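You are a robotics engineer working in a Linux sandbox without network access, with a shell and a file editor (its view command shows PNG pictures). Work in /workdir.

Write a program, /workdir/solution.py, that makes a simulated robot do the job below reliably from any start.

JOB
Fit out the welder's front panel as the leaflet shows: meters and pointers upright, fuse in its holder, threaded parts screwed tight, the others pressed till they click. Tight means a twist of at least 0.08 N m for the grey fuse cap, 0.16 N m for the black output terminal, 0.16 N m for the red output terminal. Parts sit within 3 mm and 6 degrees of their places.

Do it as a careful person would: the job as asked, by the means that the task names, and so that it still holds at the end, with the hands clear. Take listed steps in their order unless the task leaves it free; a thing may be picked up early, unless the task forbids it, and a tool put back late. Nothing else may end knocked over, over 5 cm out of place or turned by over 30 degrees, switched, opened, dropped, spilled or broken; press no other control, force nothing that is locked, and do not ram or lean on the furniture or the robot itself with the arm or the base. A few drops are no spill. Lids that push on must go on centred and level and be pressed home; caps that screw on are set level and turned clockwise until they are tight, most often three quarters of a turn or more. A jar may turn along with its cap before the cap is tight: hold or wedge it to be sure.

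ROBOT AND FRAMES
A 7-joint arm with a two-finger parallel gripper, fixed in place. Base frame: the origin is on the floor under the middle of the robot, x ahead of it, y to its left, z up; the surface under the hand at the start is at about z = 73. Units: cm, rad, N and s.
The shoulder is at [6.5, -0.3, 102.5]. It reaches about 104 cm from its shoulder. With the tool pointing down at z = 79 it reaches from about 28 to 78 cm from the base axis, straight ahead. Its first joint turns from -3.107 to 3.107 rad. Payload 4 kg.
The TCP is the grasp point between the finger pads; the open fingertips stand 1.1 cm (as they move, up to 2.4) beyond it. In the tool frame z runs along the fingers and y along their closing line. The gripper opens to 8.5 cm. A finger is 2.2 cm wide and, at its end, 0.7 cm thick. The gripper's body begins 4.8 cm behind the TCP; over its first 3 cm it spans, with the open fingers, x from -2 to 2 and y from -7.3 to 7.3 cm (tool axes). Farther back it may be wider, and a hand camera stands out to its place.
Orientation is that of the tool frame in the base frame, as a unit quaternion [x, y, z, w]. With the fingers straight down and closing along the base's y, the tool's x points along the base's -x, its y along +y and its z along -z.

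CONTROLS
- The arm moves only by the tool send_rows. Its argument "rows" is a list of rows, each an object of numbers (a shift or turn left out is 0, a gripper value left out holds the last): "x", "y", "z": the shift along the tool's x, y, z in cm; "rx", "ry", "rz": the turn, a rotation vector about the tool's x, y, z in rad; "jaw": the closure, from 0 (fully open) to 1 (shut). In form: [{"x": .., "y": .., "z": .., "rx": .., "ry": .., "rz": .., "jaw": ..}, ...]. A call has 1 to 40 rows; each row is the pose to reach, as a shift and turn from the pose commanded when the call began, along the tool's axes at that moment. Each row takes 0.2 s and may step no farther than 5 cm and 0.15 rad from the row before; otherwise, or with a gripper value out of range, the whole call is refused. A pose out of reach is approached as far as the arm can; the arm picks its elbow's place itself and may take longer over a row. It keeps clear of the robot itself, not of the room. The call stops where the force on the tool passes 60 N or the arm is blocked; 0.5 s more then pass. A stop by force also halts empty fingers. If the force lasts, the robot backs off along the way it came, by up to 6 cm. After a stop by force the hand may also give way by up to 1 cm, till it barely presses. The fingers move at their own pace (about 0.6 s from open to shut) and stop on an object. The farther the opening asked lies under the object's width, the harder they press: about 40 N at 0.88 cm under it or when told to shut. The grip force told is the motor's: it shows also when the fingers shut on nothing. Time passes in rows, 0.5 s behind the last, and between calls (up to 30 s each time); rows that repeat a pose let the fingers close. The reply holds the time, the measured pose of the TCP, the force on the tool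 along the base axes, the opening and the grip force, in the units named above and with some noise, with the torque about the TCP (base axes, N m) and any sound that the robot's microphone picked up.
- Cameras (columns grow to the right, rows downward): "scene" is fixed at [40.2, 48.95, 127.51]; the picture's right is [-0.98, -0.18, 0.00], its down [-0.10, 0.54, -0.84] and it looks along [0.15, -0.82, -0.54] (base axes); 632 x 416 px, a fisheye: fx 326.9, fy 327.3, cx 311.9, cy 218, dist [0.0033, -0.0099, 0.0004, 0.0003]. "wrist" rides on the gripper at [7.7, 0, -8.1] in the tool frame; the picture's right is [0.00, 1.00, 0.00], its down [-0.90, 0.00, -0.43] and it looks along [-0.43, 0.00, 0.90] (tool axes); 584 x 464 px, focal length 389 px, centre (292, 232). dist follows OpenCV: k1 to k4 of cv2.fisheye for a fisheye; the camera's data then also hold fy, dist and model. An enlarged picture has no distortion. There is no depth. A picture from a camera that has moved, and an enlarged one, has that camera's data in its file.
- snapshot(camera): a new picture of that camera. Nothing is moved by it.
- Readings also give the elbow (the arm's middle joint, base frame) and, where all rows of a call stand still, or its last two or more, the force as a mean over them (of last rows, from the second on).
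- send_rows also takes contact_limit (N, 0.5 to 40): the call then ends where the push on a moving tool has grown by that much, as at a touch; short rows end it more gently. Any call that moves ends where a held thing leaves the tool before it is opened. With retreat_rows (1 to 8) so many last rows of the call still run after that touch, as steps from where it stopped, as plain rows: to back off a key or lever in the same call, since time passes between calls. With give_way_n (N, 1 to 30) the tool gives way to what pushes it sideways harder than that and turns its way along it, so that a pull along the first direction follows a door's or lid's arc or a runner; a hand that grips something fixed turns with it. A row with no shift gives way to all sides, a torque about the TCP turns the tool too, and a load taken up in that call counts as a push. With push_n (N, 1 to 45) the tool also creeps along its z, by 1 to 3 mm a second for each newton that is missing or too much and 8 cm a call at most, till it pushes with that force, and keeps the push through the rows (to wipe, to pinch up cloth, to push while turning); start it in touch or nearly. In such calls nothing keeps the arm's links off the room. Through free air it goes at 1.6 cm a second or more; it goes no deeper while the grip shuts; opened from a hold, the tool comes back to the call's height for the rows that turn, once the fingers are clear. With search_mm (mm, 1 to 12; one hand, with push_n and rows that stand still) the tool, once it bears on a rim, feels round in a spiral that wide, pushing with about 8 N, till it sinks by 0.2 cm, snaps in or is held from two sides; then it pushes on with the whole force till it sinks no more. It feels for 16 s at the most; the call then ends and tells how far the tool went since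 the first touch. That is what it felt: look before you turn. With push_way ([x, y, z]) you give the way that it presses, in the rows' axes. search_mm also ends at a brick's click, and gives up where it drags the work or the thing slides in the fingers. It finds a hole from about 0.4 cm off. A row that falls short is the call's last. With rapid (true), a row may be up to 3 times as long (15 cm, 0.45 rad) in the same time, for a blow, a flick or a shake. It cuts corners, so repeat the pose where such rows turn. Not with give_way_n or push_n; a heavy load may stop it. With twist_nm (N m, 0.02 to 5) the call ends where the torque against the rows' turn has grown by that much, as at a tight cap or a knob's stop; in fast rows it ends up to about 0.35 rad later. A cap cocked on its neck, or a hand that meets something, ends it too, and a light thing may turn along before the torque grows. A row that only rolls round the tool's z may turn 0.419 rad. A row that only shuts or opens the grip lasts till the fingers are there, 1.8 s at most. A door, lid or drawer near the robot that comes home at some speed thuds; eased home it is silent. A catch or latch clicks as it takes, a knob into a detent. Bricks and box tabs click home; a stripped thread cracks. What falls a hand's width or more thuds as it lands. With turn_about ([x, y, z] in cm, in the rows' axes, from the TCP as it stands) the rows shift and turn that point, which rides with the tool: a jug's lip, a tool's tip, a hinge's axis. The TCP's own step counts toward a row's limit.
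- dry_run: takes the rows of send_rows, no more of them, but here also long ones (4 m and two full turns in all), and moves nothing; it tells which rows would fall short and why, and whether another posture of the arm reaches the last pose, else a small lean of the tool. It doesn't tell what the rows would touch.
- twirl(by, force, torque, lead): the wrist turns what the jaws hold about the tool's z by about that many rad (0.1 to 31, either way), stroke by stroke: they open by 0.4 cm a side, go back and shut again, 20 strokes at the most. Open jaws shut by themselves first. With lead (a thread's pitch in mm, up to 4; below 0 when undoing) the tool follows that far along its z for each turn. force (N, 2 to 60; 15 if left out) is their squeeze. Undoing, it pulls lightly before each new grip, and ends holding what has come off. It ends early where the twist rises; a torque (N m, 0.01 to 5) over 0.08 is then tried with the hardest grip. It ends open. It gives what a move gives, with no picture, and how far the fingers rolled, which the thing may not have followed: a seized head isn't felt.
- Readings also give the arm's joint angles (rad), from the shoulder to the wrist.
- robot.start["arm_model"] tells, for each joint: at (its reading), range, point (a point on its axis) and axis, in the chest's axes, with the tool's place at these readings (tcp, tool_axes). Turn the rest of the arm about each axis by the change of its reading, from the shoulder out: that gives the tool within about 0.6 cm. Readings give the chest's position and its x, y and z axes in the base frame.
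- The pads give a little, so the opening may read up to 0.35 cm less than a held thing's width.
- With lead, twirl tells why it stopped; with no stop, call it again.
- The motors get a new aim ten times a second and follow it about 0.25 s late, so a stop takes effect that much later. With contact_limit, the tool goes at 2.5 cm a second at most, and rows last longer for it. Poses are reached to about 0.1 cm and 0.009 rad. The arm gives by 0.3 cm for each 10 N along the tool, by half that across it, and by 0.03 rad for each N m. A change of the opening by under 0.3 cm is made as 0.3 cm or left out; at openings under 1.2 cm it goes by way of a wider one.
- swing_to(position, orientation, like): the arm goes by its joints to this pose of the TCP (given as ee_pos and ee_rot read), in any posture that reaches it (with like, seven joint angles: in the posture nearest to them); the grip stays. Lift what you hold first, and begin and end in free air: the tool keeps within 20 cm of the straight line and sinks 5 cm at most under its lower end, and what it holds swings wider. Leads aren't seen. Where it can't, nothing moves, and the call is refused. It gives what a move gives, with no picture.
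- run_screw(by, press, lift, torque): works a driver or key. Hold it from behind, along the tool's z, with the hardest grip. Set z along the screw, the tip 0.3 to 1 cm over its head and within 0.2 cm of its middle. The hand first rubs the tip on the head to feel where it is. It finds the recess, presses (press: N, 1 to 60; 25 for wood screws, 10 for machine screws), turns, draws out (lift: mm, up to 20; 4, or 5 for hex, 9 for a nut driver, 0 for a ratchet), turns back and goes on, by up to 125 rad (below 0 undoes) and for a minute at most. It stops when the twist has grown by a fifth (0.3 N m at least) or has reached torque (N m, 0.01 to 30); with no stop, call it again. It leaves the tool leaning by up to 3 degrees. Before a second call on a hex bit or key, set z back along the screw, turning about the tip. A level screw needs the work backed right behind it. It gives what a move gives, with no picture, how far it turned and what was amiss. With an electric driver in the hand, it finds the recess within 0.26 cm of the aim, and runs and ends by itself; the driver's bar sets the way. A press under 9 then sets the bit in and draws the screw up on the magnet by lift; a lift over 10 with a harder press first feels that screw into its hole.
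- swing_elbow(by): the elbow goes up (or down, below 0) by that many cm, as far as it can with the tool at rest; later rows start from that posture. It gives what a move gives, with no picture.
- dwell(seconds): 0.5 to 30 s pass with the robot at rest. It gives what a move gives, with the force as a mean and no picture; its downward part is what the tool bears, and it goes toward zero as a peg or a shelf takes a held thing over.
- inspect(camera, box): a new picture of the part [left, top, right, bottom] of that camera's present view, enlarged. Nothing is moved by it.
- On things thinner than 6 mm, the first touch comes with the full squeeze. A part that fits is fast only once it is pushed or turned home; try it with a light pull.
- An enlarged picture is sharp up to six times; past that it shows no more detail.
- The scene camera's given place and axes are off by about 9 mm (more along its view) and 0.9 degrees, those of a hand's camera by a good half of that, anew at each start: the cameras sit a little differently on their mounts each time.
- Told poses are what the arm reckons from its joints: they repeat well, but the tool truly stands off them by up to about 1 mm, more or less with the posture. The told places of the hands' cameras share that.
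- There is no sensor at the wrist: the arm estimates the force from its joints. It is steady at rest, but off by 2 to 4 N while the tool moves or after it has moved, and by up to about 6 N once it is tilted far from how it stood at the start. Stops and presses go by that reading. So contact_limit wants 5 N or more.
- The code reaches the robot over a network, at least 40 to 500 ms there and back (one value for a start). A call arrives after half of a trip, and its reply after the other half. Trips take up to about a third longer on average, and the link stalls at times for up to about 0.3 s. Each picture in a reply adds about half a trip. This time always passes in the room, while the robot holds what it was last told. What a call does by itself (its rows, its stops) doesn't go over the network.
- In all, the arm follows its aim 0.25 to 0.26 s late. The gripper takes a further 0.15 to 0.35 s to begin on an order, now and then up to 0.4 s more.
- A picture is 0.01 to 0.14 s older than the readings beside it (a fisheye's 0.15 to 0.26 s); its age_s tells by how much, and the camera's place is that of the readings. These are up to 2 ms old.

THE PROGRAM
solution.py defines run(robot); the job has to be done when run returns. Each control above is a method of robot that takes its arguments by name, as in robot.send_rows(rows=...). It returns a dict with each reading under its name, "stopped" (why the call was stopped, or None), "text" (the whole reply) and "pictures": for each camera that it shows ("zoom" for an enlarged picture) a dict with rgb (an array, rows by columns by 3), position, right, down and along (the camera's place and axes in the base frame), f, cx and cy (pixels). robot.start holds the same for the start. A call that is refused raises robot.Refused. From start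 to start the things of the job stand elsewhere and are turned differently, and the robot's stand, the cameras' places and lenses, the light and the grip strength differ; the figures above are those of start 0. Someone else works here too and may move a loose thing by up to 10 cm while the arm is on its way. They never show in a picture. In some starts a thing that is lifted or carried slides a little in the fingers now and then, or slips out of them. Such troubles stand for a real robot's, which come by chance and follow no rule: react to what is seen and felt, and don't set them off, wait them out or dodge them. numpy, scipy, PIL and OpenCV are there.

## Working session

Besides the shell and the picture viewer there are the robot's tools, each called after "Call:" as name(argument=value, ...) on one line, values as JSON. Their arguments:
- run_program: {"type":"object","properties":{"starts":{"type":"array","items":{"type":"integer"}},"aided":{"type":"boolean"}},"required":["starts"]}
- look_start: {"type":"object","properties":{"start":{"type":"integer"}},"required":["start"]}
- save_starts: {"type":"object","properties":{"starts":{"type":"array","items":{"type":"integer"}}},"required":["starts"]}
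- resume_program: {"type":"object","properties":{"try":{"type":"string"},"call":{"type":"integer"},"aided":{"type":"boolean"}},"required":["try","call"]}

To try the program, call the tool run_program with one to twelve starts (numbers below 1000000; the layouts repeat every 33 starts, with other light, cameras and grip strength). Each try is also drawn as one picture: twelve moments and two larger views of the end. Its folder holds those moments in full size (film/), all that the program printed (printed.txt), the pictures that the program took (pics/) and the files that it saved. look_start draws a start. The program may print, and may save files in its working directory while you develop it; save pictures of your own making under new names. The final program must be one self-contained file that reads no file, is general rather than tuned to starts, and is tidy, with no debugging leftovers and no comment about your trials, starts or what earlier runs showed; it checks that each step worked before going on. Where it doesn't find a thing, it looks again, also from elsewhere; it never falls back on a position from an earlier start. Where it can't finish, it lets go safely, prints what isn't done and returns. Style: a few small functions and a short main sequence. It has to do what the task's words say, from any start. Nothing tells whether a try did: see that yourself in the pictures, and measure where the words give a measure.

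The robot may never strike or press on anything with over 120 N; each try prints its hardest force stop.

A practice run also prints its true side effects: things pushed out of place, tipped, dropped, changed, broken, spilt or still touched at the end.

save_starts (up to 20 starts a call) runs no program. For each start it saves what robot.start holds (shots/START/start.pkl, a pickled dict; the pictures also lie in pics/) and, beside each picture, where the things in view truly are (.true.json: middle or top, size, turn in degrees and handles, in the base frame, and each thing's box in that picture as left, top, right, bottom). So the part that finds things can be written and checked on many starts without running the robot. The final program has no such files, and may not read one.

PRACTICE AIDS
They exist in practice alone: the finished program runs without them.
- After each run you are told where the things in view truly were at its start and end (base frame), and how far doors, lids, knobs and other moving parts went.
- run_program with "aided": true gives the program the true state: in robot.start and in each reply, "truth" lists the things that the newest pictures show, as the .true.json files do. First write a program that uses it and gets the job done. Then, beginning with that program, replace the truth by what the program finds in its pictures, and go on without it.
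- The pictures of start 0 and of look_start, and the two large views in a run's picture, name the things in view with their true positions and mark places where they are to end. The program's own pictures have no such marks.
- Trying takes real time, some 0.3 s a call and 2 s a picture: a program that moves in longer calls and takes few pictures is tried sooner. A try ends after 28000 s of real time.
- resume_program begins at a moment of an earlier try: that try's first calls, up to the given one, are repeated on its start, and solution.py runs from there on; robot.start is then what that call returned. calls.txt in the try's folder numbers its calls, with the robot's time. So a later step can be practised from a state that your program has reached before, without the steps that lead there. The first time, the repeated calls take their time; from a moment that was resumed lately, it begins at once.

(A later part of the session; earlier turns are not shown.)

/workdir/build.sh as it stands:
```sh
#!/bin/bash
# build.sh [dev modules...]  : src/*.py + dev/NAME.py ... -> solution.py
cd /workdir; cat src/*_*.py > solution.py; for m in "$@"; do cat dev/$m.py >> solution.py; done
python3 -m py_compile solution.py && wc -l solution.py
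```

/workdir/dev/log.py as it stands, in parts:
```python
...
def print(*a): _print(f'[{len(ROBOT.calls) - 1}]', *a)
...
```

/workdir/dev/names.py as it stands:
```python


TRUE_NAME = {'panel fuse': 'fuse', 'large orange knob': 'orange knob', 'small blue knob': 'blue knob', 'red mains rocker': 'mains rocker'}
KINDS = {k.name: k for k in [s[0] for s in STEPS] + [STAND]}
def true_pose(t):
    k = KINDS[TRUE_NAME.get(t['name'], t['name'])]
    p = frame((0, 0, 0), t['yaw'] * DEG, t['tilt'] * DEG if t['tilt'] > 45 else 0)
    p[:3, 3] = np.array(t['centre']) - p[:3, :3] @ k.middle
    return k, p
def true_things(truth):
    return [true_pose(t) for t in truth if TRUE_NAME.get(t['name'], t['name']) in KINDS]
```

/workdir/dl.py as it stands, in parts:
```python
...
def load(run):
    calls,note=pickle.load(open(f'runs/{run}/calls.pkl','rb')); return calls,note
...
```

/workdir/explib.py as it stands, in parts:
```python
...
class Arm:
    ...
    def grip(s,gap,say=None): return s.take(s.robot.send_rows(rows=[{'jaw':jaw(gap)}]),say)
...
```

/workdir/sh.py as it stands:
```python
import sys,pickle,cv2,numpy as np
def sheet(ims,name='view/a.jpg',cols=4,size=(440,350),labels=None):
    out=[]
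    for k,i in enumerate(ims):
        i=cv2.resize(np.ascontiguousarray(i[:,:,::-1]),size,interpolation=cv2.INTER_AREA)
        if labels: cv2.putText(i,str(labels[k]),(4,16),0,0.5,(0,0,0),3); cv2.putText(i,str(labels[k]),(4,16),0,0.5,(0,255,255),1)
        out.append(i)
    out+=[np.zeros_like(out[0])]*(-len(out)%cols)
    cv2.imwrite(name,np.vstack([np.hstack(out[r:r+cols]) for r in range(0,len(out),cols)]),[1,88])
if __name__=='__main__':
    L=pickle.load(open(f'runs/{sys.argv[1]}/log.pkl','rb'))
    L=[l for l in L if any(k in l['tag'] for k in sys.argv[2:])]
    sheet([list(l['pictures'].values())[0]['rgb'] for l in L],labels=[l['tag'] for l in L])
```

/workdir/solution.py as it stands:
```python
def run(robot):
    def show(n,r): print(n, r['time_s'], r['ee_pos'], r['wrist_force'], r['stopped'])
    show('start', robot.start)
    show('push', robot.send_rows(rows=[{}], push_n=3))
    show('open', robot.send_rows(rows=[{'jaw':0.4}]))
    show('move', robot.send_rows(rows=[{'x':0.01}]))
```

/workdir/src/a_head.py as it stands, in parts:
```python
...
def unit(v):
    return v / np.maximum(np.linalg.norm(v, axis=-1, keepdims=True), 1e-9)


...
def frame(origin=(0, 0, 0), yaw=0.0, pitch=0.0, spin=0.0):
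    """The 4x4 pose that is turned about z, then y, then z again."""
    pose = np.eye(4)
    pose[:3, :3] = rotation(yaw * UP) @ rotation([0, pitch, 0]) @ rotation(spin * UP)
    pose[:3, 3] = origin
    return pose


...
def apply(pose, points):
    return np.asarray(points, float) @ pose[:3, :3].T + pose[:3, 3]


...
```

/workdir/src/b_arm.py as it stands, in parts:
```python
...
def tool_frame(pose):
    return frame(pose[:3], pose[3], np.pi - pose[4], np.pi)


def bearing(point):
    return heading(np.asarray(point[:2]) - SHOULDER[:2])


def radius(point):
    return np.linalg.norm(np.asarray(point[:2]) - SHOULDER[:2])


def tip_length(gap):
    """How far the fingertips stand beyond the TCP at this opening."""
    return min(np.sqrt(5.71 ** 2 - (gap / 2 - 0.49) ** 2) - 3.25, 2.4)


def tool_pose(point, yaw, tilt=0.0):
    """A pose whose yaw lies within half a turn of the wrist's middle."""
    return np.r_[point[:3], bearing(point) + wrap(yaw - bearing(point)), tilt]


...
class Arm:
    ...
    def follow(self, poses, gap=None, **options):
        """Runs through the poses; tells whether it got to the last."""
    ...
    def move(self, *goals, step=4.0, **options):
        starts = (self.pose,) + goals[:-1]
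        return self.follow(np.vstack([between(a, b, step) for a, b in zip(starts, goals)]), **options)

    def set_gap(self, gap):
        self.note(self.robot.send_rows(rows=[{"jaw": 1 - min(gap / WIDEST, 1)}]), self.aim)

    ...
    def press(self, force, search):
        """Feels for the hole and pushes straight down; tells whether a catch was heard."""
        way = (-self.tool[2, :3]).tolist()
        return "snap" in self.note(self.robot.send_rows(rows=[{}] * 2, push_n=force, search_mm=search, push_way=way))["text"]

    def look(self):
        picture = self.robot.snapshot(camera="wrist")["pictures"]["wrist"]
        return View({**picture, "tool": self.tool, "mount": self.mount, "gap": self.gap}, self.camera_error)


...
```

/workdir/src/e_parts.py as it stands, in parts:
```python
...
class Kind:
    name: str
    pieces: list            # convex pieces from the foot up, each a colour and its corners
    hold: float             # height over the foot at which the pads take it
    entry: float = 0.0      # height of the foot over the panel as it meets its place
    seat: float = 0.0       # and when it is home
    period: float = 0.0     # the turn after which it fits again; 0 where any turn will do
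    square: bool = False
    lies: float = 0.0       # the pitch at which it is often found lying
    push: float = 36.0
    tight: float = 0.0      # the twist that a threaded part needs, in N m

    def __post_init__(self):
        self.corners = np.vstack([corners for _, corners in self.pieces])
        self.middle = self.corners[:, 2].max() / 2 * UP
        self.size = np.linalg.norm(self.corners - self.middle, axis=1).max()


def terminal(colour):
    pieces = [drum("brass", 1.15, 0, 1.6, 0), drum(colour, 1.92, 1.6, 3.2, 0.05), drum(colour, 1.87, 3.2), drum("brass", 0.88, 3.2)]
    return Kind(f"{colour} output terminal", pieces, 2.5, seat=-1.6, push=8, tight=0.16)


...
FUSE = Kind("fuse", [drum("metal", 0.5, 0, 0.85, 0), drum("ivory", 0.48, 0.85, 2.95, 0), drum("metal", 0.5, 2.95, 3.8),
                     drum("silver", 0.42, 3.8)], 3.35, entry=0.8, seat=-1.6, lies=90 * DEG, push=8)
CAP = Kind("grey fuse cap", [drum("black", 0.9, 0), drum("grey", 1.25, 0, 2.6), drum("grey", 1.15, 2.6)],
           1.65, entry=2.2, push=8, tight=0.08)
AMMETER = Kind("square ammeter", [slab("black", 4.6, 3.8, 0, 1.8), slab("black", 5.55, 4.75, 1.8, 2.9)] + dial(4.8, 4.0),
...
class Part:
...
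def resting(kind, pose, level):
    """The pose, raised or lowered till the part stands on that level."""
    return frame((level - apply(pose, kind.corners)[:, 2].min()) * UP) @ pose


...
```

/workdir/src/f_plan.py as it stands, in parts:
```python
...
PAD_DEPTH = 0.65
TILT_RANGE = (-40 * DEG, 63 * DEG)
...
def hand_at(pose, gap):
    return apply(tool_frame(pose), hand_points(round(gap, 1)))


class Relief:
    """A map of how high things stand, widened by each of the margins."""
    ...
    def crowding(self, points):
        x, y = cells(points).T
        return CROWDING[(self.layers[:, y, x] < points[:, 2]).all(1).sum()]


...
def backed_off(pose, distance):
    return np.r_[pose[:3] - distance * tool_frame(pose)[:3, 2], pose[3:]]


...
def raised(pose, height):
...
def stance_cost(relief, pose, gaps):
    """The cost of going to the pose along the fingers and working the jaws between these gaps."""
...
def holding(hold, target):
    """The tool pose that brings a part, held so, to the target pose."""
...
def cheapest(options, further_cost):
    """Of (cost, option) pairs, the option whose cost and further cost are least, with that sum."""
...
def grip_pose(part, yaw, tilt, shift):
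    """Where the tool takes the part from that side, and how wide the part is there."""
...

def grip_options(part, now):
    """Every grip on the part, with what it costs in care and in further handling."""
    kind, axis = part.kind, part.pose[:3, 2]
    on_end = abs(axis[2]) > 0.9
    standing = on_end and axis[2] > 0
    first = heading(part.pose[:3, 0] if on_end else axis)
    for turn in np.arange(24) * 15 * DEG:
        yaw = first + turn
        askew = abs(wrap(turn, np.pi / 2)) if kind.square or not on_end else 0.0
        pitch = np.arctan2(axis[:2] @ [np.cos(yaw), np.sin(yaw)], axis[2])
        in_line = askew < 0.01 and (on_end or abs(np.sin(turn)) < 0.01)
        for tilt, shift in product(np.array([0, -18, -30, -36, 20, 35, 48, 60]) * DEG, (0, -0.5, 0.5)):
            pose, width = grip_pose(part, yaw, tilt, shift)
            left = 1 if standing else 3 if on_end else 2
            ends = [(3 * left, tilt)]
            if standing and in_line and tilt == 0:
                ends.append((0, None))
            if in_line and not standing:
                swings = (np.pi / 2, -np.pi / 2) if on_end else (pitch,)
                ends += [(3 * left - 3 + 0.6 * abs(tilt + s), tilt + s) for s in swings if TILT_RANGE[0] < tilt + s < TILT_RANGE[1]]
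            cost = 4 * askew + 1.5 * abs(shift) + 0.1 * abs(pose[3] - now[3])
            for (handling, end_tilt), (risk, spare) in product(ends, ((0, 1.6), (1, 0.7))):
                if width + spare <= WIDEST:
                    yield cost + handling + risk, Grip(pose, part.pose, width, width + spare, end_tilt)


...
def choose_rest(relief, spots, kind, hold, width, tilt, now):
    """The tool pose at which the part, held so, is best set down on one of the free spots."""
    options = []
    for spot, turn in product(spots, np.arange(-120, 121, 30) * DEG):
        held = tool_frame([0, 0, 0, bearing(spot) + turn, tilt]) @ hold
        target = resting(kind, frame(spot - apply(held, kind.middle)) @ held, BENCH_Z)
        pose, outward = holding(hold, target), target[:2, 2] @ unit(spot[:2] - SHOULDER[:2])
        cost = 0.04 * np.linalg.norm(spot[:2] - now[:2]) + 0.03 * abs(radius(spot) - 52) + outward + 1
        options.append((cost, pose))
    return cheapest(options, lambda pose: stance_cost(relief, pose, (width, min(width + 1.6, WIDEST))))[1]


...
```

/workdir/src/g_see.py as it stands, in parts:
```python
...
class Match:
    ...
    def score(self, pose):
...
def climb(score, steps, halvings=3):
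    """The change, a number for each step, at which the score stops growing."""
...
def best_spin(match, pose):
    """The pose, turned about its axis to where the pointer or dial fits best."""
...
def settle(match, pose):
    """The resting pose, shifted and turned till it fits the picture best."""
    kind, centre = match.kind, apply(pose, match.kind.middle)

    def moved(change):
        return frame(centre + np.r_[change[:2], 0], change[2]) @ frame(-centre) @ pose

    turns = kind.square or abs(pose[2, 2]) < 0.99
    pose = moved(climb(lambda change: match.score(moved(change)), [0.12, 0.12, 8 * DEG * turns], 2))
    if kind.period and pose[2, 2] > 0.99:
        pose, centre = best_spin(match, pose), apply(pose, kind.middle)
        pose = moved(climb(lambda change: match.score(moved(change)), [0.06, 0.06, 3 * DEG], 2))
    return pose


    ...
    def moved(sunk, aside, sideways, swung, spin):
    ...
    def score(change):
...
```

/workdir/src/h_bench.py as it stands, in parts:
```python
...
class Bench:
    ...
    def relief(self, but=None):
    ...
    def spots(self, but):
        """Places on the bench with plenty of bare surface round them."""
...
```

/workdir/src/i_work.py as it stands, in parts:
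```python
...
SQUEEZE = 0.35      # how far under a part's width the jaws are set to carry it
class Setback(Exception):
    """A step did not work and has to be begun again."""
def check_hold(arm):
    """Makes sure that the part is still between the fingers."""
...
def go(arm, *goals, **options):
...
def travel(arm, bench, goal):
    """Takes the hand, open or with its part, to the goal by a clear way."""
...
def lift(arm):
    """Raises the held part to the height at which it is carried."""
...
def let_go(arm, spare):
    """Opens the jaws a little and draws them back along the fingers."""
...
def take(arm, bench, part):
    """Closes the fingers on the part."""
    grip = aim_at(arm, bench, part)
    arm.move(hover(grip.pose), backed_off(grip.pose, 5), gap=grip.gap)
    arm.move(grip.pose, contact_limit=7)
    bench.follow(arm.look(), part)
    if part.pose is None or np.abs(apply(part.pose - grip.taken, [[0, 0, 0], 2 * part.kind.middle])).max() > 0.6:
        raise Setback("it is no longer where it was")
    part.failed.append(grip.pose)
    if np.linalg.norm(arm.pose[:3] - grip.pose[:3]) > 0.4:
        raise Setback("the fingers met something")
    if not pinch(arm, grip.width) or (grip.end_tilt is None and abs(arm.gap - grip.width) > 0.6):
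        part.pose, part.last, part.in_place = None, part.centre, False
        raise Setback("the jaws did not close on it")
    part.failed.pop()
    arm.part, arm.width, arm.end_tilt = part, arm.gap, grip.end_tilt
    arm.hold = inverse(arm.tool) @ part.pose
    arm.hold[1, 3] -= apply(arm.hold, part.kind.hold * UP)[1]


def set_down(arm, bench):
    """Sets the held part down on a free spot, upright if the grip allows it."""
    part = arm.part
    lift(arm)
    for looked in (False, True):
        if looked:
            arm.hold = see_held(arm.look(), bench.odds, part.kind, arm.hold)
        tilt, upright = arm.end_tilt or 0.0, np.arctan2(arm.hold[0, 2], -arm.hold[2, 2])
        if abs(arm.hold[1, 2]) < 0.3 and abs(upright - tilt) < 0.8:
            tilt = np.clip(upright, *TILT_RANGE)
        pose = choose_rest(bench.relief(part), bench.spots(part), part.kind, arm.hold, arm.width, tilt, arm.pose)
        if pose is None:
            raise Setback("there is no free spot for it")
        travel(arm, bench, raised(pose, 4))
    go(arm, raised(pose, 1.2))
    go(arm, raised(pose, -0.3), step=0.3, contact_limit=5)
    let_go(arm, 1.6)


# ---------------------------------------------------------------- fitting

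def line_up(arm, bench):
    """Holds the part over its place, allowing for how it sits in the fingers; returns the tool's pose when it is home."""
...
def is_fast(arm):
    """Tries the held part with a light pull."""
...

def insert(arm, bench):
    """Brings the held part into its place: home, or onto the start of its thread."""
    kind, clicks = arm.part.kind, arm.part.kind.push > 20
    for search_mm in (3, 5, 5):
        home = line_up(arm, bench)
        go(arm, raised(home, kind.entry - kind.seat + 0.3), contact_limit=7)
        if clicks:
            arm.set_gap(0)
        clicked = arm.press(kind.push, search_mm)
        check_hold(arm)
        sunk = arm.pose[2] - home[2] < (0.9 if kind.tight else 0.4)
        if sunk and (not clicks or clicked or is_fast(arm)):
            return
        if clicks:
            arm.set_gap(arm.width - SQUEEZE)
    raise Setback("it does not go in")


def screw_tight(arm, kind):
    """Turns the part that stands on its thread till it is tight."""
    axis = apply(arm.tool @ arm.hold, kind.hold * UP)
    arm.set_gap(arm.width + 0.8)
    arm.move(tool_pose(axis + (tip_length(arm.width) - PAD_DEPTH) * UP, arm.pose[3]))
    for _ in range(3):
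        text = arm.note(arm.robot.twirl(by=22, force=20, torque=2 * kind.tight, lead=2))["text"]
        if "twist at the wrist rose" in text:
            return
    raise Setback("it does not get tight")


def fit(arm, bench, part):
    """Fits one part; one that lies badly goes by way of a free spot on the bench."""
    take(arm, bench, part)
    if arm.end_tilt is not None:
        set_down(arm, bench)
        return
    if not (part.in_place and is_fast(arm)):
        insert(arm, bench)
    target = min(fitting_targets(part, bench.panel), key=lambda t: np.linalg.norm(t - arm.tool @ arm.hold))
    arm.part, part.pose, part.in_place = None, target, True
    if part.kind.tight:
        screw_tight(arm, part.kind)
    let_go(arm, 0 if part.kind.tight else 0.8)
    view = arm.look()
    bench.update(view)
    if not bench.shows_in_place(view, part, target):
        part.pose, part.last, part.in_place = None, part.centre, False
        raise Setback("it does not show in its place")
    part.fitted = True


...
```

```bash
cd /workdir && export OMP_NUM_THREADS=1 && python - <<'E'
from dl import *
for run in sorted(os.listdir('runs')):
    if run<'012' or not os.path.exists(f'runs/{run}/calls.pkl'): continue
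    calls,note=load(run); prev=None
    for i,(n,kw,r,tag) in enumerate(calls):
        if 'push_n' in kw:
            t=r['text']; w=[l.split(': ')[1] for l in t.split('\n') if 'first touch' in l]
            print(run[:3],run[9:],i,tag.split('|')[0][:12],kw['push_n'],f"{r['time_s']-calls[i-1][2]['time_s']:.0f}s",w,'snap' in t,(r['stopped'] or '')[10:40],np.round(r['wrist_force']).astype(int).tolist())
E
```

```text
012 0 45 fuse 8 7s ['[-0.37, -0.02, -2.39]'] False  row 2: it sank and bears agai [0, 3, 2]
012 0 60 grey fuse ca 8 11s ['[-0.3, -0.05, -0.38]'] False  row 2: it sank and bears agai [0, 1, 2]
012 0 91 black output 8 7s ['[-0.29, -0.1, -0.97]'] False  row 2: it sank and bears agai [0, 2, 2]
012 0 110 red output t 8 7s ['[-0.21, -0.01, -0.95]'] False  row 2: it sank and bears agai [1, 2, 2]
012 0 129 square ammet 25.0 7s ['[-0.36, -0.09, -1.79]'] True  row 2: it sank and bears agai [0, 2, 0]
012 0 144 round voltme 25.0 6s ['[-0.25, 0.0, -1.8]'] True  row 2: it sank and bears agai [2, 2, 2]
013 11 45 fuse 8 12s ['[-0.11, 0.04, -0.01]'] False  row 2: it sank and bears agai [0, 0, -1]
013 11 60 grey fuse ca 8 18s ['[0.01, 0.01, -0.06]'] False  [-2, -2, 10]
013 11 77 black output 8 18s ['[0.0, 0.01, -0.1]'] False  [-2, -7, 10]
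013 11 95 red output t 8 18s ['[-0.03, -0.01, -0.08]'] False  [-2, 1, 6]
013 11 113 square ammet 25.0 4s ['[-0.08, 0.01, -1.7]'] True  row 2: it sank and bears agai [0, -1, 1]
013 11 141 round voltme 25.0 5s ['[-0.12, -0.06, -1.74]'] True  row 2: it sank and bears agai [-2, 0, 1]
013 11 169 green pilot  25.0 10s ['[-0.08, -0.06, -0.12]'] True  row 2: it sank and bears agai [0, 0, -1]
013 11 197 yellow pilot 25.0 4s ['[-0.09, 0.03, -1.14]'] True  row 2: it sank and bears agai [0, -3, 1]
013 11 225 red pilot li 25.0 4s ['[-0.05, 0.02, -1.1]'] True  row 2: it sank and bears agai [1, 1, 2]
013 11 240 remote recep 25.0 10s ['[-0.09, -0.09, -0.12]'] True  row 2: it sank and bears agai [2, 0, 1]
013 11 255 mains rocker 25.0 9s ['[-0.14, -0.2, -1.48]'] False  row 2: it sank and bears agai [2, -2, 1]
013 11 263 mains rocker 25.0 7s ['[-0.18, -0.16, -1.47]'] False  row 2: it sank and bears agai [0, -1, 1]
013 11 271 mains rocker 25.0 7s ['[-0.17, -0.07, -1.46]'] False  row 2: it sank and bears agai [0, -2, 2]
013 11 293 mains rocker 25.0 4s ['[-0.12, -0.07, -1.45]'] False  row 2: it sank and bears agai [1, -2, 1]
013 11 317 mains rocker 25.0 4s ['[-0.04, 0.0, -1.36]'] False  row 2: it sank and bears agai [0, -1, 1]
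013 11 325 mains rocker 25.0 5s ['[-0.14, -0.11, -1.47]'] False  row 2: it sank and bears agai [1, 0, 2]
013 11 333 mains rocker 25.0 8s ['[-0.17, -0.08, -1.46]'] False  row 2: it sank and bears agai [2, -1, 0]
013 11 355 mains rocker 25.0 7s ['[-0.14, -0.19, -1.6]'] True  row 2: it sank and bears agai [3, 0, 0]
013 11 370 blue knob 25.0 4s ['[-0.09, -0.02, -1.15]'] True  row 2: it sank and bears agai [1, 0, 2]
013 11 385 orange knob 25.0 4s ['[-0.09, -0.08, -1.18]'] True  row 2: it sank and bears agai [2, 0, 1]
013 11 400 blue knob 25.0 4s ['[-0.08, -0.05, -1.17]'] True  row 2: it sank and bears agai [1, -1, 0]
013 22 45 fuse 8 11s ['[-0.13, -0.1, 0.01]'] False  row 2: it sank and bears agai [2, 2, 1]
013 22 73 grey fuse ca 8 9s ['[-0.09, -0.13, -0.34]'] False  row 2: it sank and bears agai [0, 0, 2]
013 22 91 black output 8 18s ['[0.0, -0.01, -0.07]'] False  [2, 0, 9]
013 22 109 red output t 8 18s ['[-0.01, -0.01, -0.11]'] False  [-2, 1, 8]
013 22 150 square ammet 25.0 8s ['[-0.07, -0.02, -0.12]'] True  row 2: it sank and bears agai [1, -1, 0]
013 22 165 round voltme 25.0 10s ['[-0.07, -0.01, -0.13]'] True  row 2: it sank and bears agai [2, 0, 1]
013 29 47 fuse 8 10s ['[-0.03, -0.16, 0.01]'] False  row 2: it sank and bears agai [0, -2, -2]
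013 29 71 grey fuse ca 8 19s ['[-0.01, 0.02, -0.09]'] False  [-6, -11, 7]
013 29 88 black output 8 18s ['[-0.03, 0.01, -0.07]'] False  [-1, -4, 8]
013 3 45 fuse 8 10s ['[-0.13, 0.08, 0.01]'] False  row 2: it sank and bears agai [0, 0, -2]
013 3 60 grey fuse ca 8 18s ['[0.02, -0.01, -0.06]'] False  [-7, 0, 7]
014 3 47 fuse 8 10s ['[-0.18, 0.0, -0.01]'] False  row 2: it sank and bears agai [1, 0, 0]
014 3 63 grey fuse ca 8 13s ['[0.0, 0.02, -0.16]'] False  row 2: it sank and bears agai [0, 1, -1]
014 3 82 black output 8 18s ['[-0.01, 0.0, -0.21]'] False  [2, 0, 7]
014 3 101 red output t 8 8s ['[0.0, 0.1, -0.94]'] False  row 2: it sank and bears agai [0, 1, -2]
014 3 137 square ammet 36.0 4s ['[-0.06, 0.01, -1.67]'] True  row 2: it sank and bears agai [0, -1, -1]
014 3 197 round voltme 36.0 13s ['[-0.05, 0.05, -0.12]'] True  row 2: it sank and bears agai [0, -1, -2]
014 7 63 fuse 8 10s ['[-0.18, 0.0, -0.02]'] False  row 2: it sank and bears agai [-2, 2, 0]
014 7 79 grey fuse ca 8 19s ['[-0.01, -0.01, -0.52]'] False  [4, -7, 8]
014 7 111 black output 8 8s ['[0.0, 0.01, -0.04]'] False  row 2: it sank and bears agai [1, 0, 0]
014 7 139 red output t 8 3s ['[-0.03, -0.06, -0.92]'] False  row 2: it sank and bears agai [0, 0, 0]
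014 7 160 square ammet 36.0 11s ['[-0.05, -0.04, -0.15]'] True  row 2: it sank and bears agai [0, 1, 0]
014 7 177 round voltme 36.0 11s ['[-0.06, -0.05, -0.15]'] True  row 2: it sank and bears agai [0, 0, -1]
```

```bash
cd /workdir && python - <<'E'
import re
def sub(f,a,b):
    s=open(f).read(); assert s.count(a)==1,(f,a,s.count(a)); open(f,'w').write(s.replace(a,b))
f='src/f_plan.py'
sub(f,'''def grip_options(part, now):
    """Every grip on the part, with what it costs in care and in further handling."""''','''def grip_options(part, now, sides=24, shifts=(0, -0.5, 0.5)):
    """Every grip on the part, with what it costs in care and in further handling."""''')
sub(f,'''    for turn in np.arange(24) * 15 * DEG:
        yaw = first + turn''','''    for turn in np.arange(sides) * 2 * np.pi / sides:
        yaw = first + turn''')
sub(f,"48, 60]) * DEG, (0, -0.5, 0.5)):","48, 60]) * DEG, shifts):")
sub(f,'''    """The tool pose at which the part, held so, is best set down on one of the free spots."""
    options = []
    for spot, turn in product(spots, np.arange(-120, 121, 30) * DEG):
        held = tool_frame([0, 0, 0, bearing(spot) + turn, tilt]) @ hold
        target = resting(kind, frame(spot - apply(held, kind.middle)) @ held, BENCH_Z)
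        pose, outward = holding(hold, target), target[:2, 2] @ unit(spot[:2] - SHOULDER[:2])
        cost = 0.04 * np.linalg.norm(spot[:2] - now[:2]) + 0.03 * abs(radius(spot) - 52) + outward + 1
        options.append((cost, pose))
    return cheapest(options, lambda pose: stance_cost(relief, pose, (width, min(width + 1.6, WIDEST))))[1]
''','''    """The tool pose at which the part, held so, is best set down: on a free spot, with room for its next grip."""
    def further_cost(pose):
        cost = stance_cost(relief, pose, (width, min(width + 1.6, WIDEST)))
        grips = grip_options(Part(kind, pose=tool_frame(pose) @ hold), pose, 4, [0]) if cost < np.inf else []
        onward = (grip for _, grip in grips if grip.end_tilt != grip.pose[4])
        return cost + 5 * all(stance_cost(relief, grip.pose, (grip.width, grip.gap)) > 1.6 for grip in onward)

    options = []
    for spot, turn in product(spots, np.arange(-120, 121, 30) * DEG):
        held = tool_frame([0, 0, 0, bearing(spot) + turn, tilt]) @ hold
        pose = holding(hold, resting(kind, frame(spot - apply(held, kind.middle)) @ held, BENCH_Z))
        options.append((0.04 * np.linalg.norm(spot[:2] - now[:2]) + 0.03 * abs(radius(spot) - 52), pose))
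    return cheapest(options, further_cost)[1]
''')
f='src/g_see.py'
sub(f,"    if kind.period and pose[2, 2] > 0.99:\n        pose, centre = best_spin(match, pose), apply(pose, kind.middle)\n        pose = moved(climb(lambda change: match.score(moved(change)), [0.06, 0.06, 3 * DEG], 2))",
"    if kind.period and (pose[2, 2] > 0.99 or not kind.square):\n        pose, centre = best_spin(match, pose), apply(pose, kind.middle)\n        pose = moved(climb(lambda change: match.score(moved(change)), [0.06, 0.06, 3 * DEG], 2))")
f='src/i_work.py'
sub(f,'''    bench.follow(arm.look(), part)
    if part.pose is None or np.abs(apply(part.pose - grip.taken, [[0, 0, 0], 2 * part.kind.middle])).max() > 0.6:
        raise Setback("it is no longer where it was")
    part.failed.append(grip.pose)
''','''    centre = part.centre
    bench.follow(arm.look(), part)
    if part.pose is None or np.linalg.norm(part.centre - centre) > 0.7:
        raise Setback("it is no longer where it was")
    part.pose = grip.taken
    part.failed.append(grip.pose)
''')
s=open(f).read()
a=s.index('def set_down'); b=s.index('# ---------------------------------------------------------------- fitting')
s=s[:a]+'''def set_down(arm, bench):
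    """Sets the held part down on a free spot, upright if the grip allows it."""
    part = arm.part
    lift(arm)
    tilt, upright = arm.end_tilt or 0.0, np.arctan2(arm.hold[0, 2], -arm.hold[2, 2])
    if abs(arm.hold[1, 2]) < 0.3 and abs(upright - tilt) < 0.8:
        tilt = np.clip(upright, *TILT_RANGE)
    pose = choose_rest(bench.relief(part), bench.spots(part), part.kind, arm.hold, arm.width, tilt, arm.pose)
    if pose is None:
        raise Setback("there is no free spot for it")
    travel(arm, bench, raised(pose, 4))
    go(arm, raised(pose, 1.8))
    go(arm, raised(pose, -1.2), step=0.25, contact_limit=5)
    let_go(arm, 1.6)
    part.pose = resting(part.kind, part.pose, BENCH_Z)


'''+s[b:]
a=s.index('def insert'); b=s.index('def fit(')
s=s[:a]+'''def insert(arm, bench):
    """Brings the held part into its place: home, or onto the start of its thread."""
    kind = arm.part.kind
    for search_mm in (3, 5, 5):
        home = line_up(arm, bench)
        level = home[2] + kind.thread + 0.4
        go(arm, raised(home, kind.entry - kind.seat + 0.3), contact_limit=7)
        if kind.clicks:
            arm.set_gap(0)
        else:
            go(arm, raised(home, -0.2), step=0.2, contact_limit=6)
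        clicked = (kind.clicks or arm.pose[2] > level) and arm.press(36 if kind.clicks else 8, search_mm)
        check_hold(arm)
        if arm.pose[2] < level and (clicked or not kind.clicks or is_fast(arm)):
            return
        if kind.clicks:
            arm.set_gap(arm.width - SQUEEZE)
    raise Setback("it does not go in")


def screw_tight(arm, kind, target):
    """Turns the part that stands on its thread till it is tight."""
    over = tool_pose(apply(target, (kind.thread + kind.hold + tip_length(arm.width) - PAD_DEPTH) * UP), arm.pose[3])
    arm.set_gap(arm.width + 1.8)
    for _ in range(2):
        arm.move(over)
    for _ in range(3):
        text = arm.note(arm.robot.twirl(by=22, force=20, torque=2 * kind.tight, lead=2))["text"]
        if "twist at the wrist rose" in text:
            return
    raise Setback("it does not get tight")


'''+s[b:]
s=s.replace("screw_tight(arm, part.kind)","screw_tight(arm, part.kind, target)")
open(f,'w').write(s)
f='src/e_parts.py'
sub(f,'''    push: float = 36.0
    tight: float = 0.0      # the twist that a threaded part needs, in N m
''','''    clicks: bool = True
    thread: float = 0.0     # how far a threaded part travels on its thread
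    tight: float = 0.0      # and the twist that it needs, in N m
''')
sub(f,"seat=-1.6, push=8, tight=0.16)","seat=-1.6, clicks=False, thread=0.6, tight=0.16)")
sub(f,"lies=90 * DEG, push=8)","lies=90 * DEG, clicks=False)")
sub(f,"entry=2.2, push=8, tight=0.08)","entry=2.2, clicks=False, thread=0.4, tight=0.08)")
E
./build.sh log
```

```text
1393 solution.py
```

Call:
run_program(starts=[22,29], aided=true)

```text
start 22: the program ran to its end; ended at 748 s after 279 calls; force stops 0; side effects: none; picture: runs/016_start22/film.png
truly, at the start (base frame, cm): panel fuse middle [62.3, -3.6, 74.9], turned -117.0 degrees; square ammeter middle [55.3, 49.4, 74.5], turned 132.0 degrees; round voltmeter middle [49.6, 2.8, 74.5], turned 162.0 degrees; green pilot light middle [66.6, 1.6, 74.1], turned 179.0 degrees; yellow pilot light middle [57.3, 30.0, 74.1], turned 34.0 degrees; red pilot light middle [28.7, 37.6, 74.1], turned -11.0 degrees; large orange knob middle [75.4, -10.1, 74.0], turned 165.0 degrees; small blue knob middle [81.8, 10.5, 74.0], turned -106.0 degrees; small blue knob middle [77.0, 7.4, 74.0], turned 98.0 degrees; red mains rocker middle [55.3, 37.2, 74.5], turned 86.0 degrees; remote receptacle middle [48.4, 24.5, 74.3], turned 32.0 degrees; grey fuse cap middle [85.4, -2.1, 74.3], turned 122.0 degrees; black output terminal middle [30.4, 20.1, 74.6], turned 122.0 degrees; red output terminal middle [68.3, -15.2, 74.6], turned -83.0 degrees; fuse stand middle [38.5, 20.9, 73.8], turned -45.0 degrees
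truly, at the end (base frame, cm): square ammeter middle [65.5, 26.0, 76.7], turned -45.0 degrees; round voltmeter middle [72.0, 19.5, 76.7], turned -45.0 degrees; green pilot light middle [66.6, 1.6, 74.1], turned 179.0 degrees; yellow pilot light middle [57.3, 30.0, 74.1], turned 34.0 degrees; red pilot light middle [28.7, 37.6, 74.1], turned -11.0 degrees; large orange knob middle [75.4, -10.1, 74.0], turned 165.0 degrees; small blue knob middle [81.8, 10.5, 74.0], turned -106.0 degrees; small blue knob middle [77.0, 7.4, 74.0], turned 98.0 degrees; red mains rocker middle [55.3, 37.2, 74.5], turned 86.0 degrees; remote receptacle middle [48.4, 24.5, 74.3], turned 32.0 degrees; grey fuse cap middle [57.7, 11.8, 78.3], turned 115.0 degrees; black output terminal middle [50.8, 12.0, 77.0], turned 122.0 degrees; red output terminal middle [57.9, 4.9, 77.0], turned -80.0 degrees; panel leaflet middle [90.9, 29.6, 86.3], turned -40.0 degrees; fuse stand middle [38.5, 20.9, 73.8], turned -45.0 degrees
[59] grey fuse cap: it slipped out of the fingers
[165] green pilot light: it is no longer where it was
[177] green pilot light: it is no longer where it was
[185] green pilot light: it is no longer where it was
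[193] green pilot light: it is no longer where it was
[205] green pilot light: it is no longer where it was
[213] green pilot light: it is no longer where it was
[226] green pilot light: it is no longer where it was
[238] green pilot light: it is no longer where it was
[246] green pilot light: it is no longer where it was
[258] green pilot light: it is no longer where it was
[266] green pilot light: it is no longer where it was
[278] green pilot light: it is no longer where it was
[279] Not fitted: green pilot light, yellow pilot light, red pilot light, remote receptacle, mains rocker, blue knob, orange knob, blue knob
[279] real 416 cpu 91

start 29: the program ran to its end; ended at 1261 s after 506 calls; force stops 0; side effects: none; picture: runs/016_start29/film.png
truly, at the start (base frame, cm): panel fuse middle [47.8, 21.0, 74.9], turned -35.0 degrees; square ammeter middle [70.4, 26.6, 74.5], turned -11.0 degrees; round voltmeter middle [69.2, -12.0, 74.5], turned 174.0 degrees; green pilot light middle [49.5, -17.4, 74.1], turned -114.0 degrees; yellow pilot light middle [54.5, 34.4, 74.1], turned 83.0 degrees; red pilot light middle [75.0, 36.1, 74.1], turned -117.0 degrees; large orange knob middle [61.8, -17.5, 74.0], turned 87.0 degrees; small blue knob middle [48.5, -7.8, 74.0], turned 134.0 degrees; small blue knob middle [72.2, -19.8, 74.0], turned 175.0 degrees; red mains rocker middle [47.0, 13.5, 74.5], turned 121.0 degrees; remote receptacle middle [93.0, 39.7, 74.3], turned 64.0 degrees; grey fuse cap middle [47.5, -3.1, 74.3], turned 8.0 degrees; black output terminal middle [62.1, 31.3, 74.6], turned 86.0 degrees; red output terminal middle [59.6, -9.5, 74.6], turned -138.0 degrees
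truly, at the end (base frame, cm): large orange knob middle [61.8, -17.5, 74.0], turned 87.0 degrees; small blue knob middle [48.5, -7.8, 74.0], turned 134.0 degrees; small blue knob middle [72.2, -19.8, 74.0], turned 175.0 degrees; red mains rocker middle [60.6, 30.0, 74.5], turned 119.0 degrees; remote receptacle middle [59.3, 1.1, 76.9], turned 2.0 degrees; grey fuse cap middle [59.1, 7.5, 78.3], turned 8.0 degrees; black output terminal middle [54.4, 12.5, 77.0], turned 86.0 degrees; red output terminal middle [54.4, 2.5, 77.0], turned -92.0 degrees; fuse stand middle [52.0, 27.5, 73.8], turned -90.0 degrees
truly, parts that move: meter welder current dial turns from 0 (shut) to 240 (open) degrees: 0 at the start, 0 to 0 on the way, 0 at the end
[155] green pilot light: it is no longer where it was
[163] green pilot light: it is no longer where it was
[169] green pilot light: it is no longer where it was
[175] green pilot light: it is no longer where it was
[181] green pilot light: it is no longer where it was
[187] green pilot light: it is no longer where it was
[195] green pilot light: it is no longer where it was
[220] green pilot light: it slipped out of the fingers
[428] mains rocker: it slipped out of the fingers
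[452] mains rocker: it slipped out of the fingers
[506] Not fitted: mains rocker, blue knob, orange knob, blue knob
[506] real 599 cpu 95
```

```bash
cd /workdir && export OMP_NUM_THREADS=1 && python tr.py 016_start22 152 186 | cut -c1-150; python tr.py 016_start29 146 166 | cut -c1-150; python tr.py 016_start29 415 470 | cut -c1-150
```

```text
153 line_up t517 [72.07 19.54 84.36] y32 t-0 g5.12 Fz-0  T[72.0 19.5 81.7] -45 0 
154 insert t518 [72.08 19.61 81.45] y32 t-0 g5.12 Fz2  T[72.0 19.6 78.8] -45 0 
155 set_gap t520 [72.05 19.61 81.49] y32 t-0 g5.12 Fz1  T[72.0 19.6 78.9] -45 0 
156 press t528 [72.05 19.61 79.32] y33 t-0 g5.12 Fz1 went: [-0.04 0.01 -0.13] heard: snap stop 2: it sank and bears again o T[72.0 19.5 76.7] -45 0 
157 check_hold t529 [72.05 19.61 79.32] y33 t-0 g5.12 Fz1  T[72.0 19.5 76.7] -45 0 
158 set_gap t530 [72.14 19.6 79.29] y33 t-0 g5.92 Fz0  T[72.0 19.5 76.7] -45 0 
159 let_go t532 [72.17 19.61 87.25] y33 t-0 g5.92 Fz0  T[72.0 19.5 76.7] -45 0 
   grip [66.81  1.22 75.76] [-45. -18.] 2.99 -18
161 aim_at t537 [68.58 -0.51 83.37] y-45 t-18 g8.52 Fz2  T[66.6 1.6 74.1] 179 96 
   grip [67.07  1.28 75.76] [-45. -18.] 2.99 -18
163 take t539 [68.17 0.19 80.46] y-45 t-18 g4.60 Fz2  T[66.6 1.6 74.1] 179 96 
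164 take t542 [67.1 1.28 75.75] y-45 t-18 g4.60 Fz3  T[66.6 1.6 74.1] 179 96 
166 let_go t544 [68.85 -0.48 83.32] y-45 t-18 g4.60 Fz2  T[66.6 1.6 74.1] 179 96 
167 search t547 [63.24 1.46 94.4] y2 t25 g8.52 Fz-0  T[66.6 1.6 74.1] 179 96 
   grip [66.99  1.36 75.76] [-47. -18.] 2.99 -18
169 aim_at t552 [68.71 -0.42 83.42] y-47 t-18 g8.52 Fz2  T[66.6 1.6 74.1] 179 96 
   grip [67.19  0.91 75.76] [-60. -30.] 3.13 -30
171 aim_at t555 [68.88 -1.92 81.47] y-60 t-30 g8.52 Fz4  T[66.6 1.6 74.1] 179 96 
   grip [67.11  1.22 75.76] [-45. -18.] 2.99 -18
173 aim_at t558 [68.79 -0.53 83.33] y-45 t-18 g8.52 Fz2  T[66.6 1.6 74.1] 179 96 
   grip [67.08  1.16 75.76] [-45. -18.] 2.99 -18
175 take t561 [68.23 0.07 80.47] y-45 t-18 g4.60 Fz3  T[66.6 1.6 74.1] 179 96 
176 take t564 [67.06 1.16 75.7] y-45 t-18 g4.60 Fz2  T[66.6 1.6 74.1] 179 96 
178 let_go t565 [68.79 -0.62 83.3] y-45 t-18 g4.60 Fz1  T[66.6 1.6 74.1] 179 96 
179 search t569 [63.32 1.34 94.43] y1 t25 g8.52 Fz1  T[66.6 1.6 74.1] 179 96 
   grip [66.99  1.4  75.76] [-47. -18.] 2.99 -18
181 aim_at t573 [68.66 -0.37 83.39] y-47 t-18 g8.52 Fz2  T[66.6 1.6 74.1] 179 96 
   grip [67.08  1.27 75.76] [-45. -18.] 2.99 -18
183 take t576 [68.24 0.2 80.56] y-45 t-18 g4.60 Fz1  T[66.6 1.6 74.1] 179 96 
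184 take t578 [67.08 1.35 75.74] y-45 t-18 g4.60 Fz3  T[66.6 1.6 74.1] 179 96 
186 let_go t580 [68.86 -0.4 83.35] y-45 t-18 g4.60 Fz3  T[66.6 1.6 74.1] 179 96 
146 press t554 [74.76 2.9 79.31] y14 t-1 g5.11 Fz-1 went: [0.0 0.04 -0.13] heard: snap stop 2: it sank and bears again o T[74.7 2.9 76.7] -90 0 
147 check_hold t556 [74.76 2.9 79.31] y14 t-1 g5.11 Fz-1  T[74.7 2.9 76.7] -90 0 
148 set_gap t558 [74.78 2.92 79.29] y14 t-1 g5.92 Fz-3  T[74.7 2.9 76.7] -90 0 
149 let_go t559 [74.97 2.99 87.24] y14 t-1 g5.92 Fz-2  T[74.7 2.9 76.7] -90 0 
   grip [ 48.76 -18.89  75.76] [-116.  -36.] 2.2 60
151 aim_at t567 [46.69 -23.11 82.36] y-116 t-36 g8.51 Fz-1  T[49.5 -17.4 74.1] -114 96 
   grip [ 48.86 -18.74  75.76] [-114.  -36.] 2.2 60
153 take t570 [47.68 -21.49 79.89] y-114 t-36 g3.85 Fz-1  T[49.5 -17.4 74.1] -114 96 
154 take t573 [48.87 -18.74 75.74] y-114 t-36 g3.85 Fz-1  T[49.5 -17.4 74.1] -114 96 
156 let_go t575 [46.96 -23.09 82.24] y-114 t-36 g3.85 Fz-1  T[49.5 -17.4 74.1] -114 96 
   grip [ 49.65 -16.94  75.79] [ 60. -18.] 2.2 58
157 aim_at t582 [50.91 -14.74 83.4] y60 t-18 g8.51 Fz-2  T[49.5 -17.4 74.1] -114 96 
   grip [ 48.9  -18.93  75.76] [-116.  -36.] 2.2 60
159 aim_at t589 [46.87 -23.16 82.27] y-116 t-36 g8.51 Fz-1  T[49.5 -17.4 74.1] -114 96 
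   grip [ 48.84 -18.8   75.76] [-114.  -36.] 2.2 60
161 take t592 [47.63 -21.48 79.8] y-114 t-36 g3.85 Fz-2  T[49.5 -17.4 74.1] -114 96 
162 take t595 [48.87 -18.77 75.72] y-114 t-36 g3.85 Fz1  T[49.5 -17.4 74.1] -114 96 
164 let_go t597 [46.93 -23.12 82.24] y-114 t-36 g3.85 Fz-1  T[49.5 -17.4 74.1] -114 96 
   grip [ 47.66 -18.07  75.57] [-54.   0.] 2.2 0.0
165 aim_at t601 [47.65 -18.05 83.59] y-54 t-0 g8.51 Fz-1  T[49.5 -17.4 74.1] -114 96 
   grip [ 49.38 -18.57  76.86] [-45.   0.] 2.2 None
415 set_down t1107 [60.51 30.01 78.93] y28 t0 g3.33 Fz-1  T[60.6 30.0 76.3] 118 0 
416 set_down t1110 [60.51 29.97 77.17] y28 t0 g3.33 Fz-0 stop 10: the force on the tool cha T[60.6 30.0 74.5] 118 0 
417 check_hold t1112 [60.52 29.98 77.17] y28 t0 g3.33 Fz-1  T[60.6 30.0 74.5] 118 0 
418 set_gap t1113 [60.51 29.98 77.16] y28 t0 g4.92 Fz-1  T[60.6 30.0 74.5] 118 0 
419 let_go t1114 [60.51 29.91 85.15] y28 t0 g4.92 Fz-2  T[60.6 30.0 74.5] 118 0 
   grip [60.53 29.99 77.15] [29.  0.] 3.2 0.0
420 aim_at t1116 [60.52 29.95 85.13] y28 t0 g8.51 Fz-2  T[60.6 30.0 74.5] 118 0 
   grip [60.62 29.93 77.15] [28.  0.] 3.2 0.0
422 take t1120 [60.59 29.91 82.1] y28 t0 g4.85 Fz-1  T[60.6 30.0 74.5] 118 0 
423 take t1122 [60.52 29.94 77.06] y28 t-0 g4.85 Fz-2  T[60.6 30.0 74.5] 118 0 
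425 set_gap t1125 [60.54 29.94 77.11] y28 t-0 g3.29 Fz-2  T[60.6 30.0 74.5] 118 0 
426 lift t1127 [60.53 29.92 84.39] y28 t-0 g3.29 Fz-0  T[60.6 30.0 81.8] 118 0 
427 set_down t1128 [60.41 29.97 81.02] y29 t-0 g3.29 Fz-1  T[60.5 30.0 78.4] 119 0 
428 set_down t1129 [60.47 29.95 78.91] y29 t-0 g3.26 Fz-2  T[60.6 30.0 74.5] 119 0 
429 let_go t1130 [60.43 29.93 79.86] y29 t-0 g2.85 Fz-2 stop 1: the held thing left the to T[60.6 30.0 74.5] 119 0 
430 search t1133 [57.42 28.22 94.4] y29 t26 g8.47 Fz-0  T[60.6 30.0 74.5] 119 0 
   grip [60.64 30.01 77.15] [28.  0.] 3.2 None
432 aim_at t1136 [60.67 29.99 85.23] y28 t-0 g8.47 Fz-2  T[60.6 30.0 74.5] 119 0 
   grip [60.61 29.84 77.15] [28.  0.] 3.2 0.0
434 take t1140 [60.59 29.86 82.16] y28 t-0 g4.81 Fz-2  T[60.6 30.0 74.5] 119 0 
435 take t1142 [60.65 29.8 77.07] y28 t-0 g4.81 Fz-0  T[60.6 30.0 74.5] 119 0 
437 set_gap t1145 [60.68 29.83 77.15] y28 t-0 g3.33 Fz0  T[60.6 29.8 74.5] 118 1 
438 lift t1146 [60.68 29.81 84.32] y28 t-0 g3.33 Fz-3  T[60.7 29.8 81.7] 118 1 
439 set_down t1148 [60.53 30.02 81.24] y29 t-0 g3.33 Fz-2  T[60.5 30.0 78.6] 119 1 
440 set_down t1149 [60.55 30.01 78.92] y29 t-0 g3.33 Fz-1  T[60.5 30.0 76.3] 119 1 
441 set_down t1152 [60.61 30.0 77.16] y29 t-0 g3.33 Fz1 stop 9: the force on the tool chan T[60.6 30.0 74.5] 119 1 
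442 check_hold t1153 [60.61 30.0 77.16] y29 t-0 g3.33 Fz1  T[60.6 30.0 74.5] 119 1 
443 set_gap t1155 [60.61 30.0 77.16] y29 t-0 g4.92 Fz0  T[60.5 30.0 74.5] 119 0 
444 let_go t1156 [60.56 29.98 85.13] y29 t-0 g4.92 Fz-1  T[60.5 30.0 74.5] 119 0 
   grip [60.56 29.98 77.15] [29.  0.] 3.2 0.0
445 aim_at t1158 [60.58 29.99 85.14] y29 t-0 g8.51 Fz-1  T[60.5 30.0 74.5] 119 0 
   grip [60.56 29.91 77.15] [30.  0.] 3.2 0.0
447 take t1161 [60.52 29.96 82.14] y29 t-0 g4.85 Fz-1  T[60.5 30.0 74.5] 119 0 
448 take t1164 [60.52 29.9 77.1] y29 t-0 g4.81 Fz-1  T[60.5 30.0 74.5] 119 0 
450 set_gap t1166 [60.55 29.91 77.15] y29 t-0 g3.33 Fz-1  T[60.6 29.9 74.5] 119 0 
451 lift t1168 [60.58 29.87 84.45] y29 t0 g2.85 Fz-2 stop 3: the held thing left the to T[60.5 29.8 74.5] 118 0 
452 check_hold t1169 [60.58 29.86 84.42] y29 t0 g2.85 Fz-2  T[60.5 29.8 74.5] 118 0 
453 search t1171 [57.44 28.13 94.4] y28 t26 g8.47 Fz-1  T[60.5 29.8 74.5] 118 0 
   grip [60.55 29.77 77.15] [28.  0.] 3.2 None
455 aim_at t1174 [60.51 29.79 85.22] y28 t0 g8.47 Fz-2  T[60.5 29.8 74.5] 118 0 
   grip [60.53 29.68 77.15] [29.  0.] 3.2 0.0
457 take t1178 [60.49 29.7 82.16] y28 t-0 g4.81 Fz-2  T[60.5 29.8 74.5] 118 0 
458 take t1181 [60.53 29.72 77.12] y28 t-0 g4.81 Fz-3  T[60.5 29.8 74.5] 118 0 
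460 set_gap t1184 [60.54 29.73 77.16] y29 t-0 g3.29 Fz-2  T[60.6 29.8 74.5] 119 0 
461 lift t1185 [60.5 29.72 84.34] y29 t-0 g3.29 Fz-2  T[60.5 29.7 81.7] 119 0 
462 set_down t1186 [60.58 30.02 81.23] y29 t-0 g3.29 Fz-3  T[60.6 30.0 78.6] 119 0 
463 set_down t1187 [60.62 29.99 78.97] y29 t0 g3.29 Fz-1  T[60.6 30.0 76.3] 119 0 
464 set_down t1190 [60.61 30.0 77.16] y29 t0 g3.29 Fz-0 stop 10: the force on the tool cha T[60.6 30.0 74.5] 119 0 
465 check_hold t1192 [60.61 30.0 77.16] y29 t-0 g3.29 Fz-0  T[60.6 30.0 74.5] 119 0 
466 set_gap t1193 [60.61 30.0 77.16] y29 t-0 g4.92 Fz-0  T[60.6 30.0 74.5] 119 0 
467 let_go t1194 [60.57 30.0 85.18] y29 t0 g4.92 Fz-1  T[60.6 30.0 74.5] 119 0 
   grip [60.58 29.98 77.15] [29.  0.] 3.2 0.0
468 aim_at t1196 [60.6 30.01 85.15] y28 t0 g8.51 Fz-0  T[60.6 30.0 74.5] 119 0 
   grip [60.67 29.93 77.15] [29.  0.] 3.2 0.0
470 take t1200 [60.56 29.92 82.16] y29 t-0 g4.81 Fz-0  T[60.6 30.0 74.5] 119 0 
```

```bash
cd /workdir && export OMP_NUM_THREADS=1 && cat > t20.py <<'E'
"room at each place for each closing direction"
from dl import *
panel=frame([55,0,77],-np.pi/2); things=[]
for kind,*pl in STEPS:
    rel=Relief([apply(panel,c) for c in FIXTURE]+[apply(t.pose,c) for t in things for _,c in t.kind.pieces])
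    tg=panel@frame((*pl,kind.seat)); p=Part(kind,pl,tg); out=''
    for a in range(0,180,15):
        pose,w=grip_pose(p,a*DEG,0,0); c=rel.crowding(np.vstack([hand_at(pose,g) for g in (w,w+.8)]+[hand_at(backed_off(pose,d),w+.8) for d in (2,5)])); out+=f'{c:5.2f} '
    print(f'{kind.name:22}',out); things.append(p)
E
python t20.py; python t19.py 016_start22 6 162 165 168 170 172 177 >/dev/null; cp view/a.jpg view/b.jpg;  python t19.py 016_start29 6 152 155 158 160 163 166 169; python - <<'E'
import cv2,numpy as np
a=cv2.imread('view/b.jpg'); b=cv2.imread('view/a.jpg'); cv2.imwrite('view/a.jpg',np.vstack([a,b]))
E
```

```text
fuse                    0.00  0.00  0.00  0.00  0.00  0.00  0.00  0.00  0.00  0.00  0.00  0.00 
grey fuse cap           0.80  0.80  0.80  0.80  0.80  0.80  0.80  0.80  0.80  0.80  0.80  0.80 
black output terminal   0.25  0.25  0.25  0.00  0.00  0.00  0.00  0.00  0.00  0.00  0.25  0.25 
red output terminal     0.25  0.25  0.25  0.00  0.00  0.00  0.00  0.00  0.00  0.00  0.25  0.25 
square ammeter          0.00  0.25  0.25  0.25  0.00  0.00  0.00  0.00  0.00  0.00  0.00  0.00 
round voltmeter         0.00  0.00  0.00  0.00  0.00  0.00  0.00  0.00  0.00  0.00  0.00  0.00 
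green pilot light       0.25  0.80  4.00   inf   inf   inf   inf   inf   inf   inf  4.00  0.80 
yellow pilot light      0.25  0.80  0.80  0.25  0.25  0.25  0.25  0.80  0.80  0.80  0.80  0.80 
red pilot light         0.25  0.80  4.00   inf   inf   inf   inf   inf   inf   inf  4.00  0.80 
remote receptacle       0.00  0.25  0.80   inf   inf   inf   inf   inf  0.80  0.25  0.00  0.00 
mains rocker            0.00  0.25  0.00  0.25  0.80   inf   inf   inf   inf   inf  4.00  0.25 
blue knob               0.80  0.80  0.80  4.00  4.00  0.80  0.80  0.80  4.00  0.80  0.80  0.80 
orange knob             0.25  0.25  0.25  0.25  0.80  4.00  0.80  4.00  0.80  0.25  0.25  0.25 
blue knob               0.80  0.80  0.80  4.00  4.00  0.80  0.80  0.80  4.00  4.00  0.80  0.80 
```

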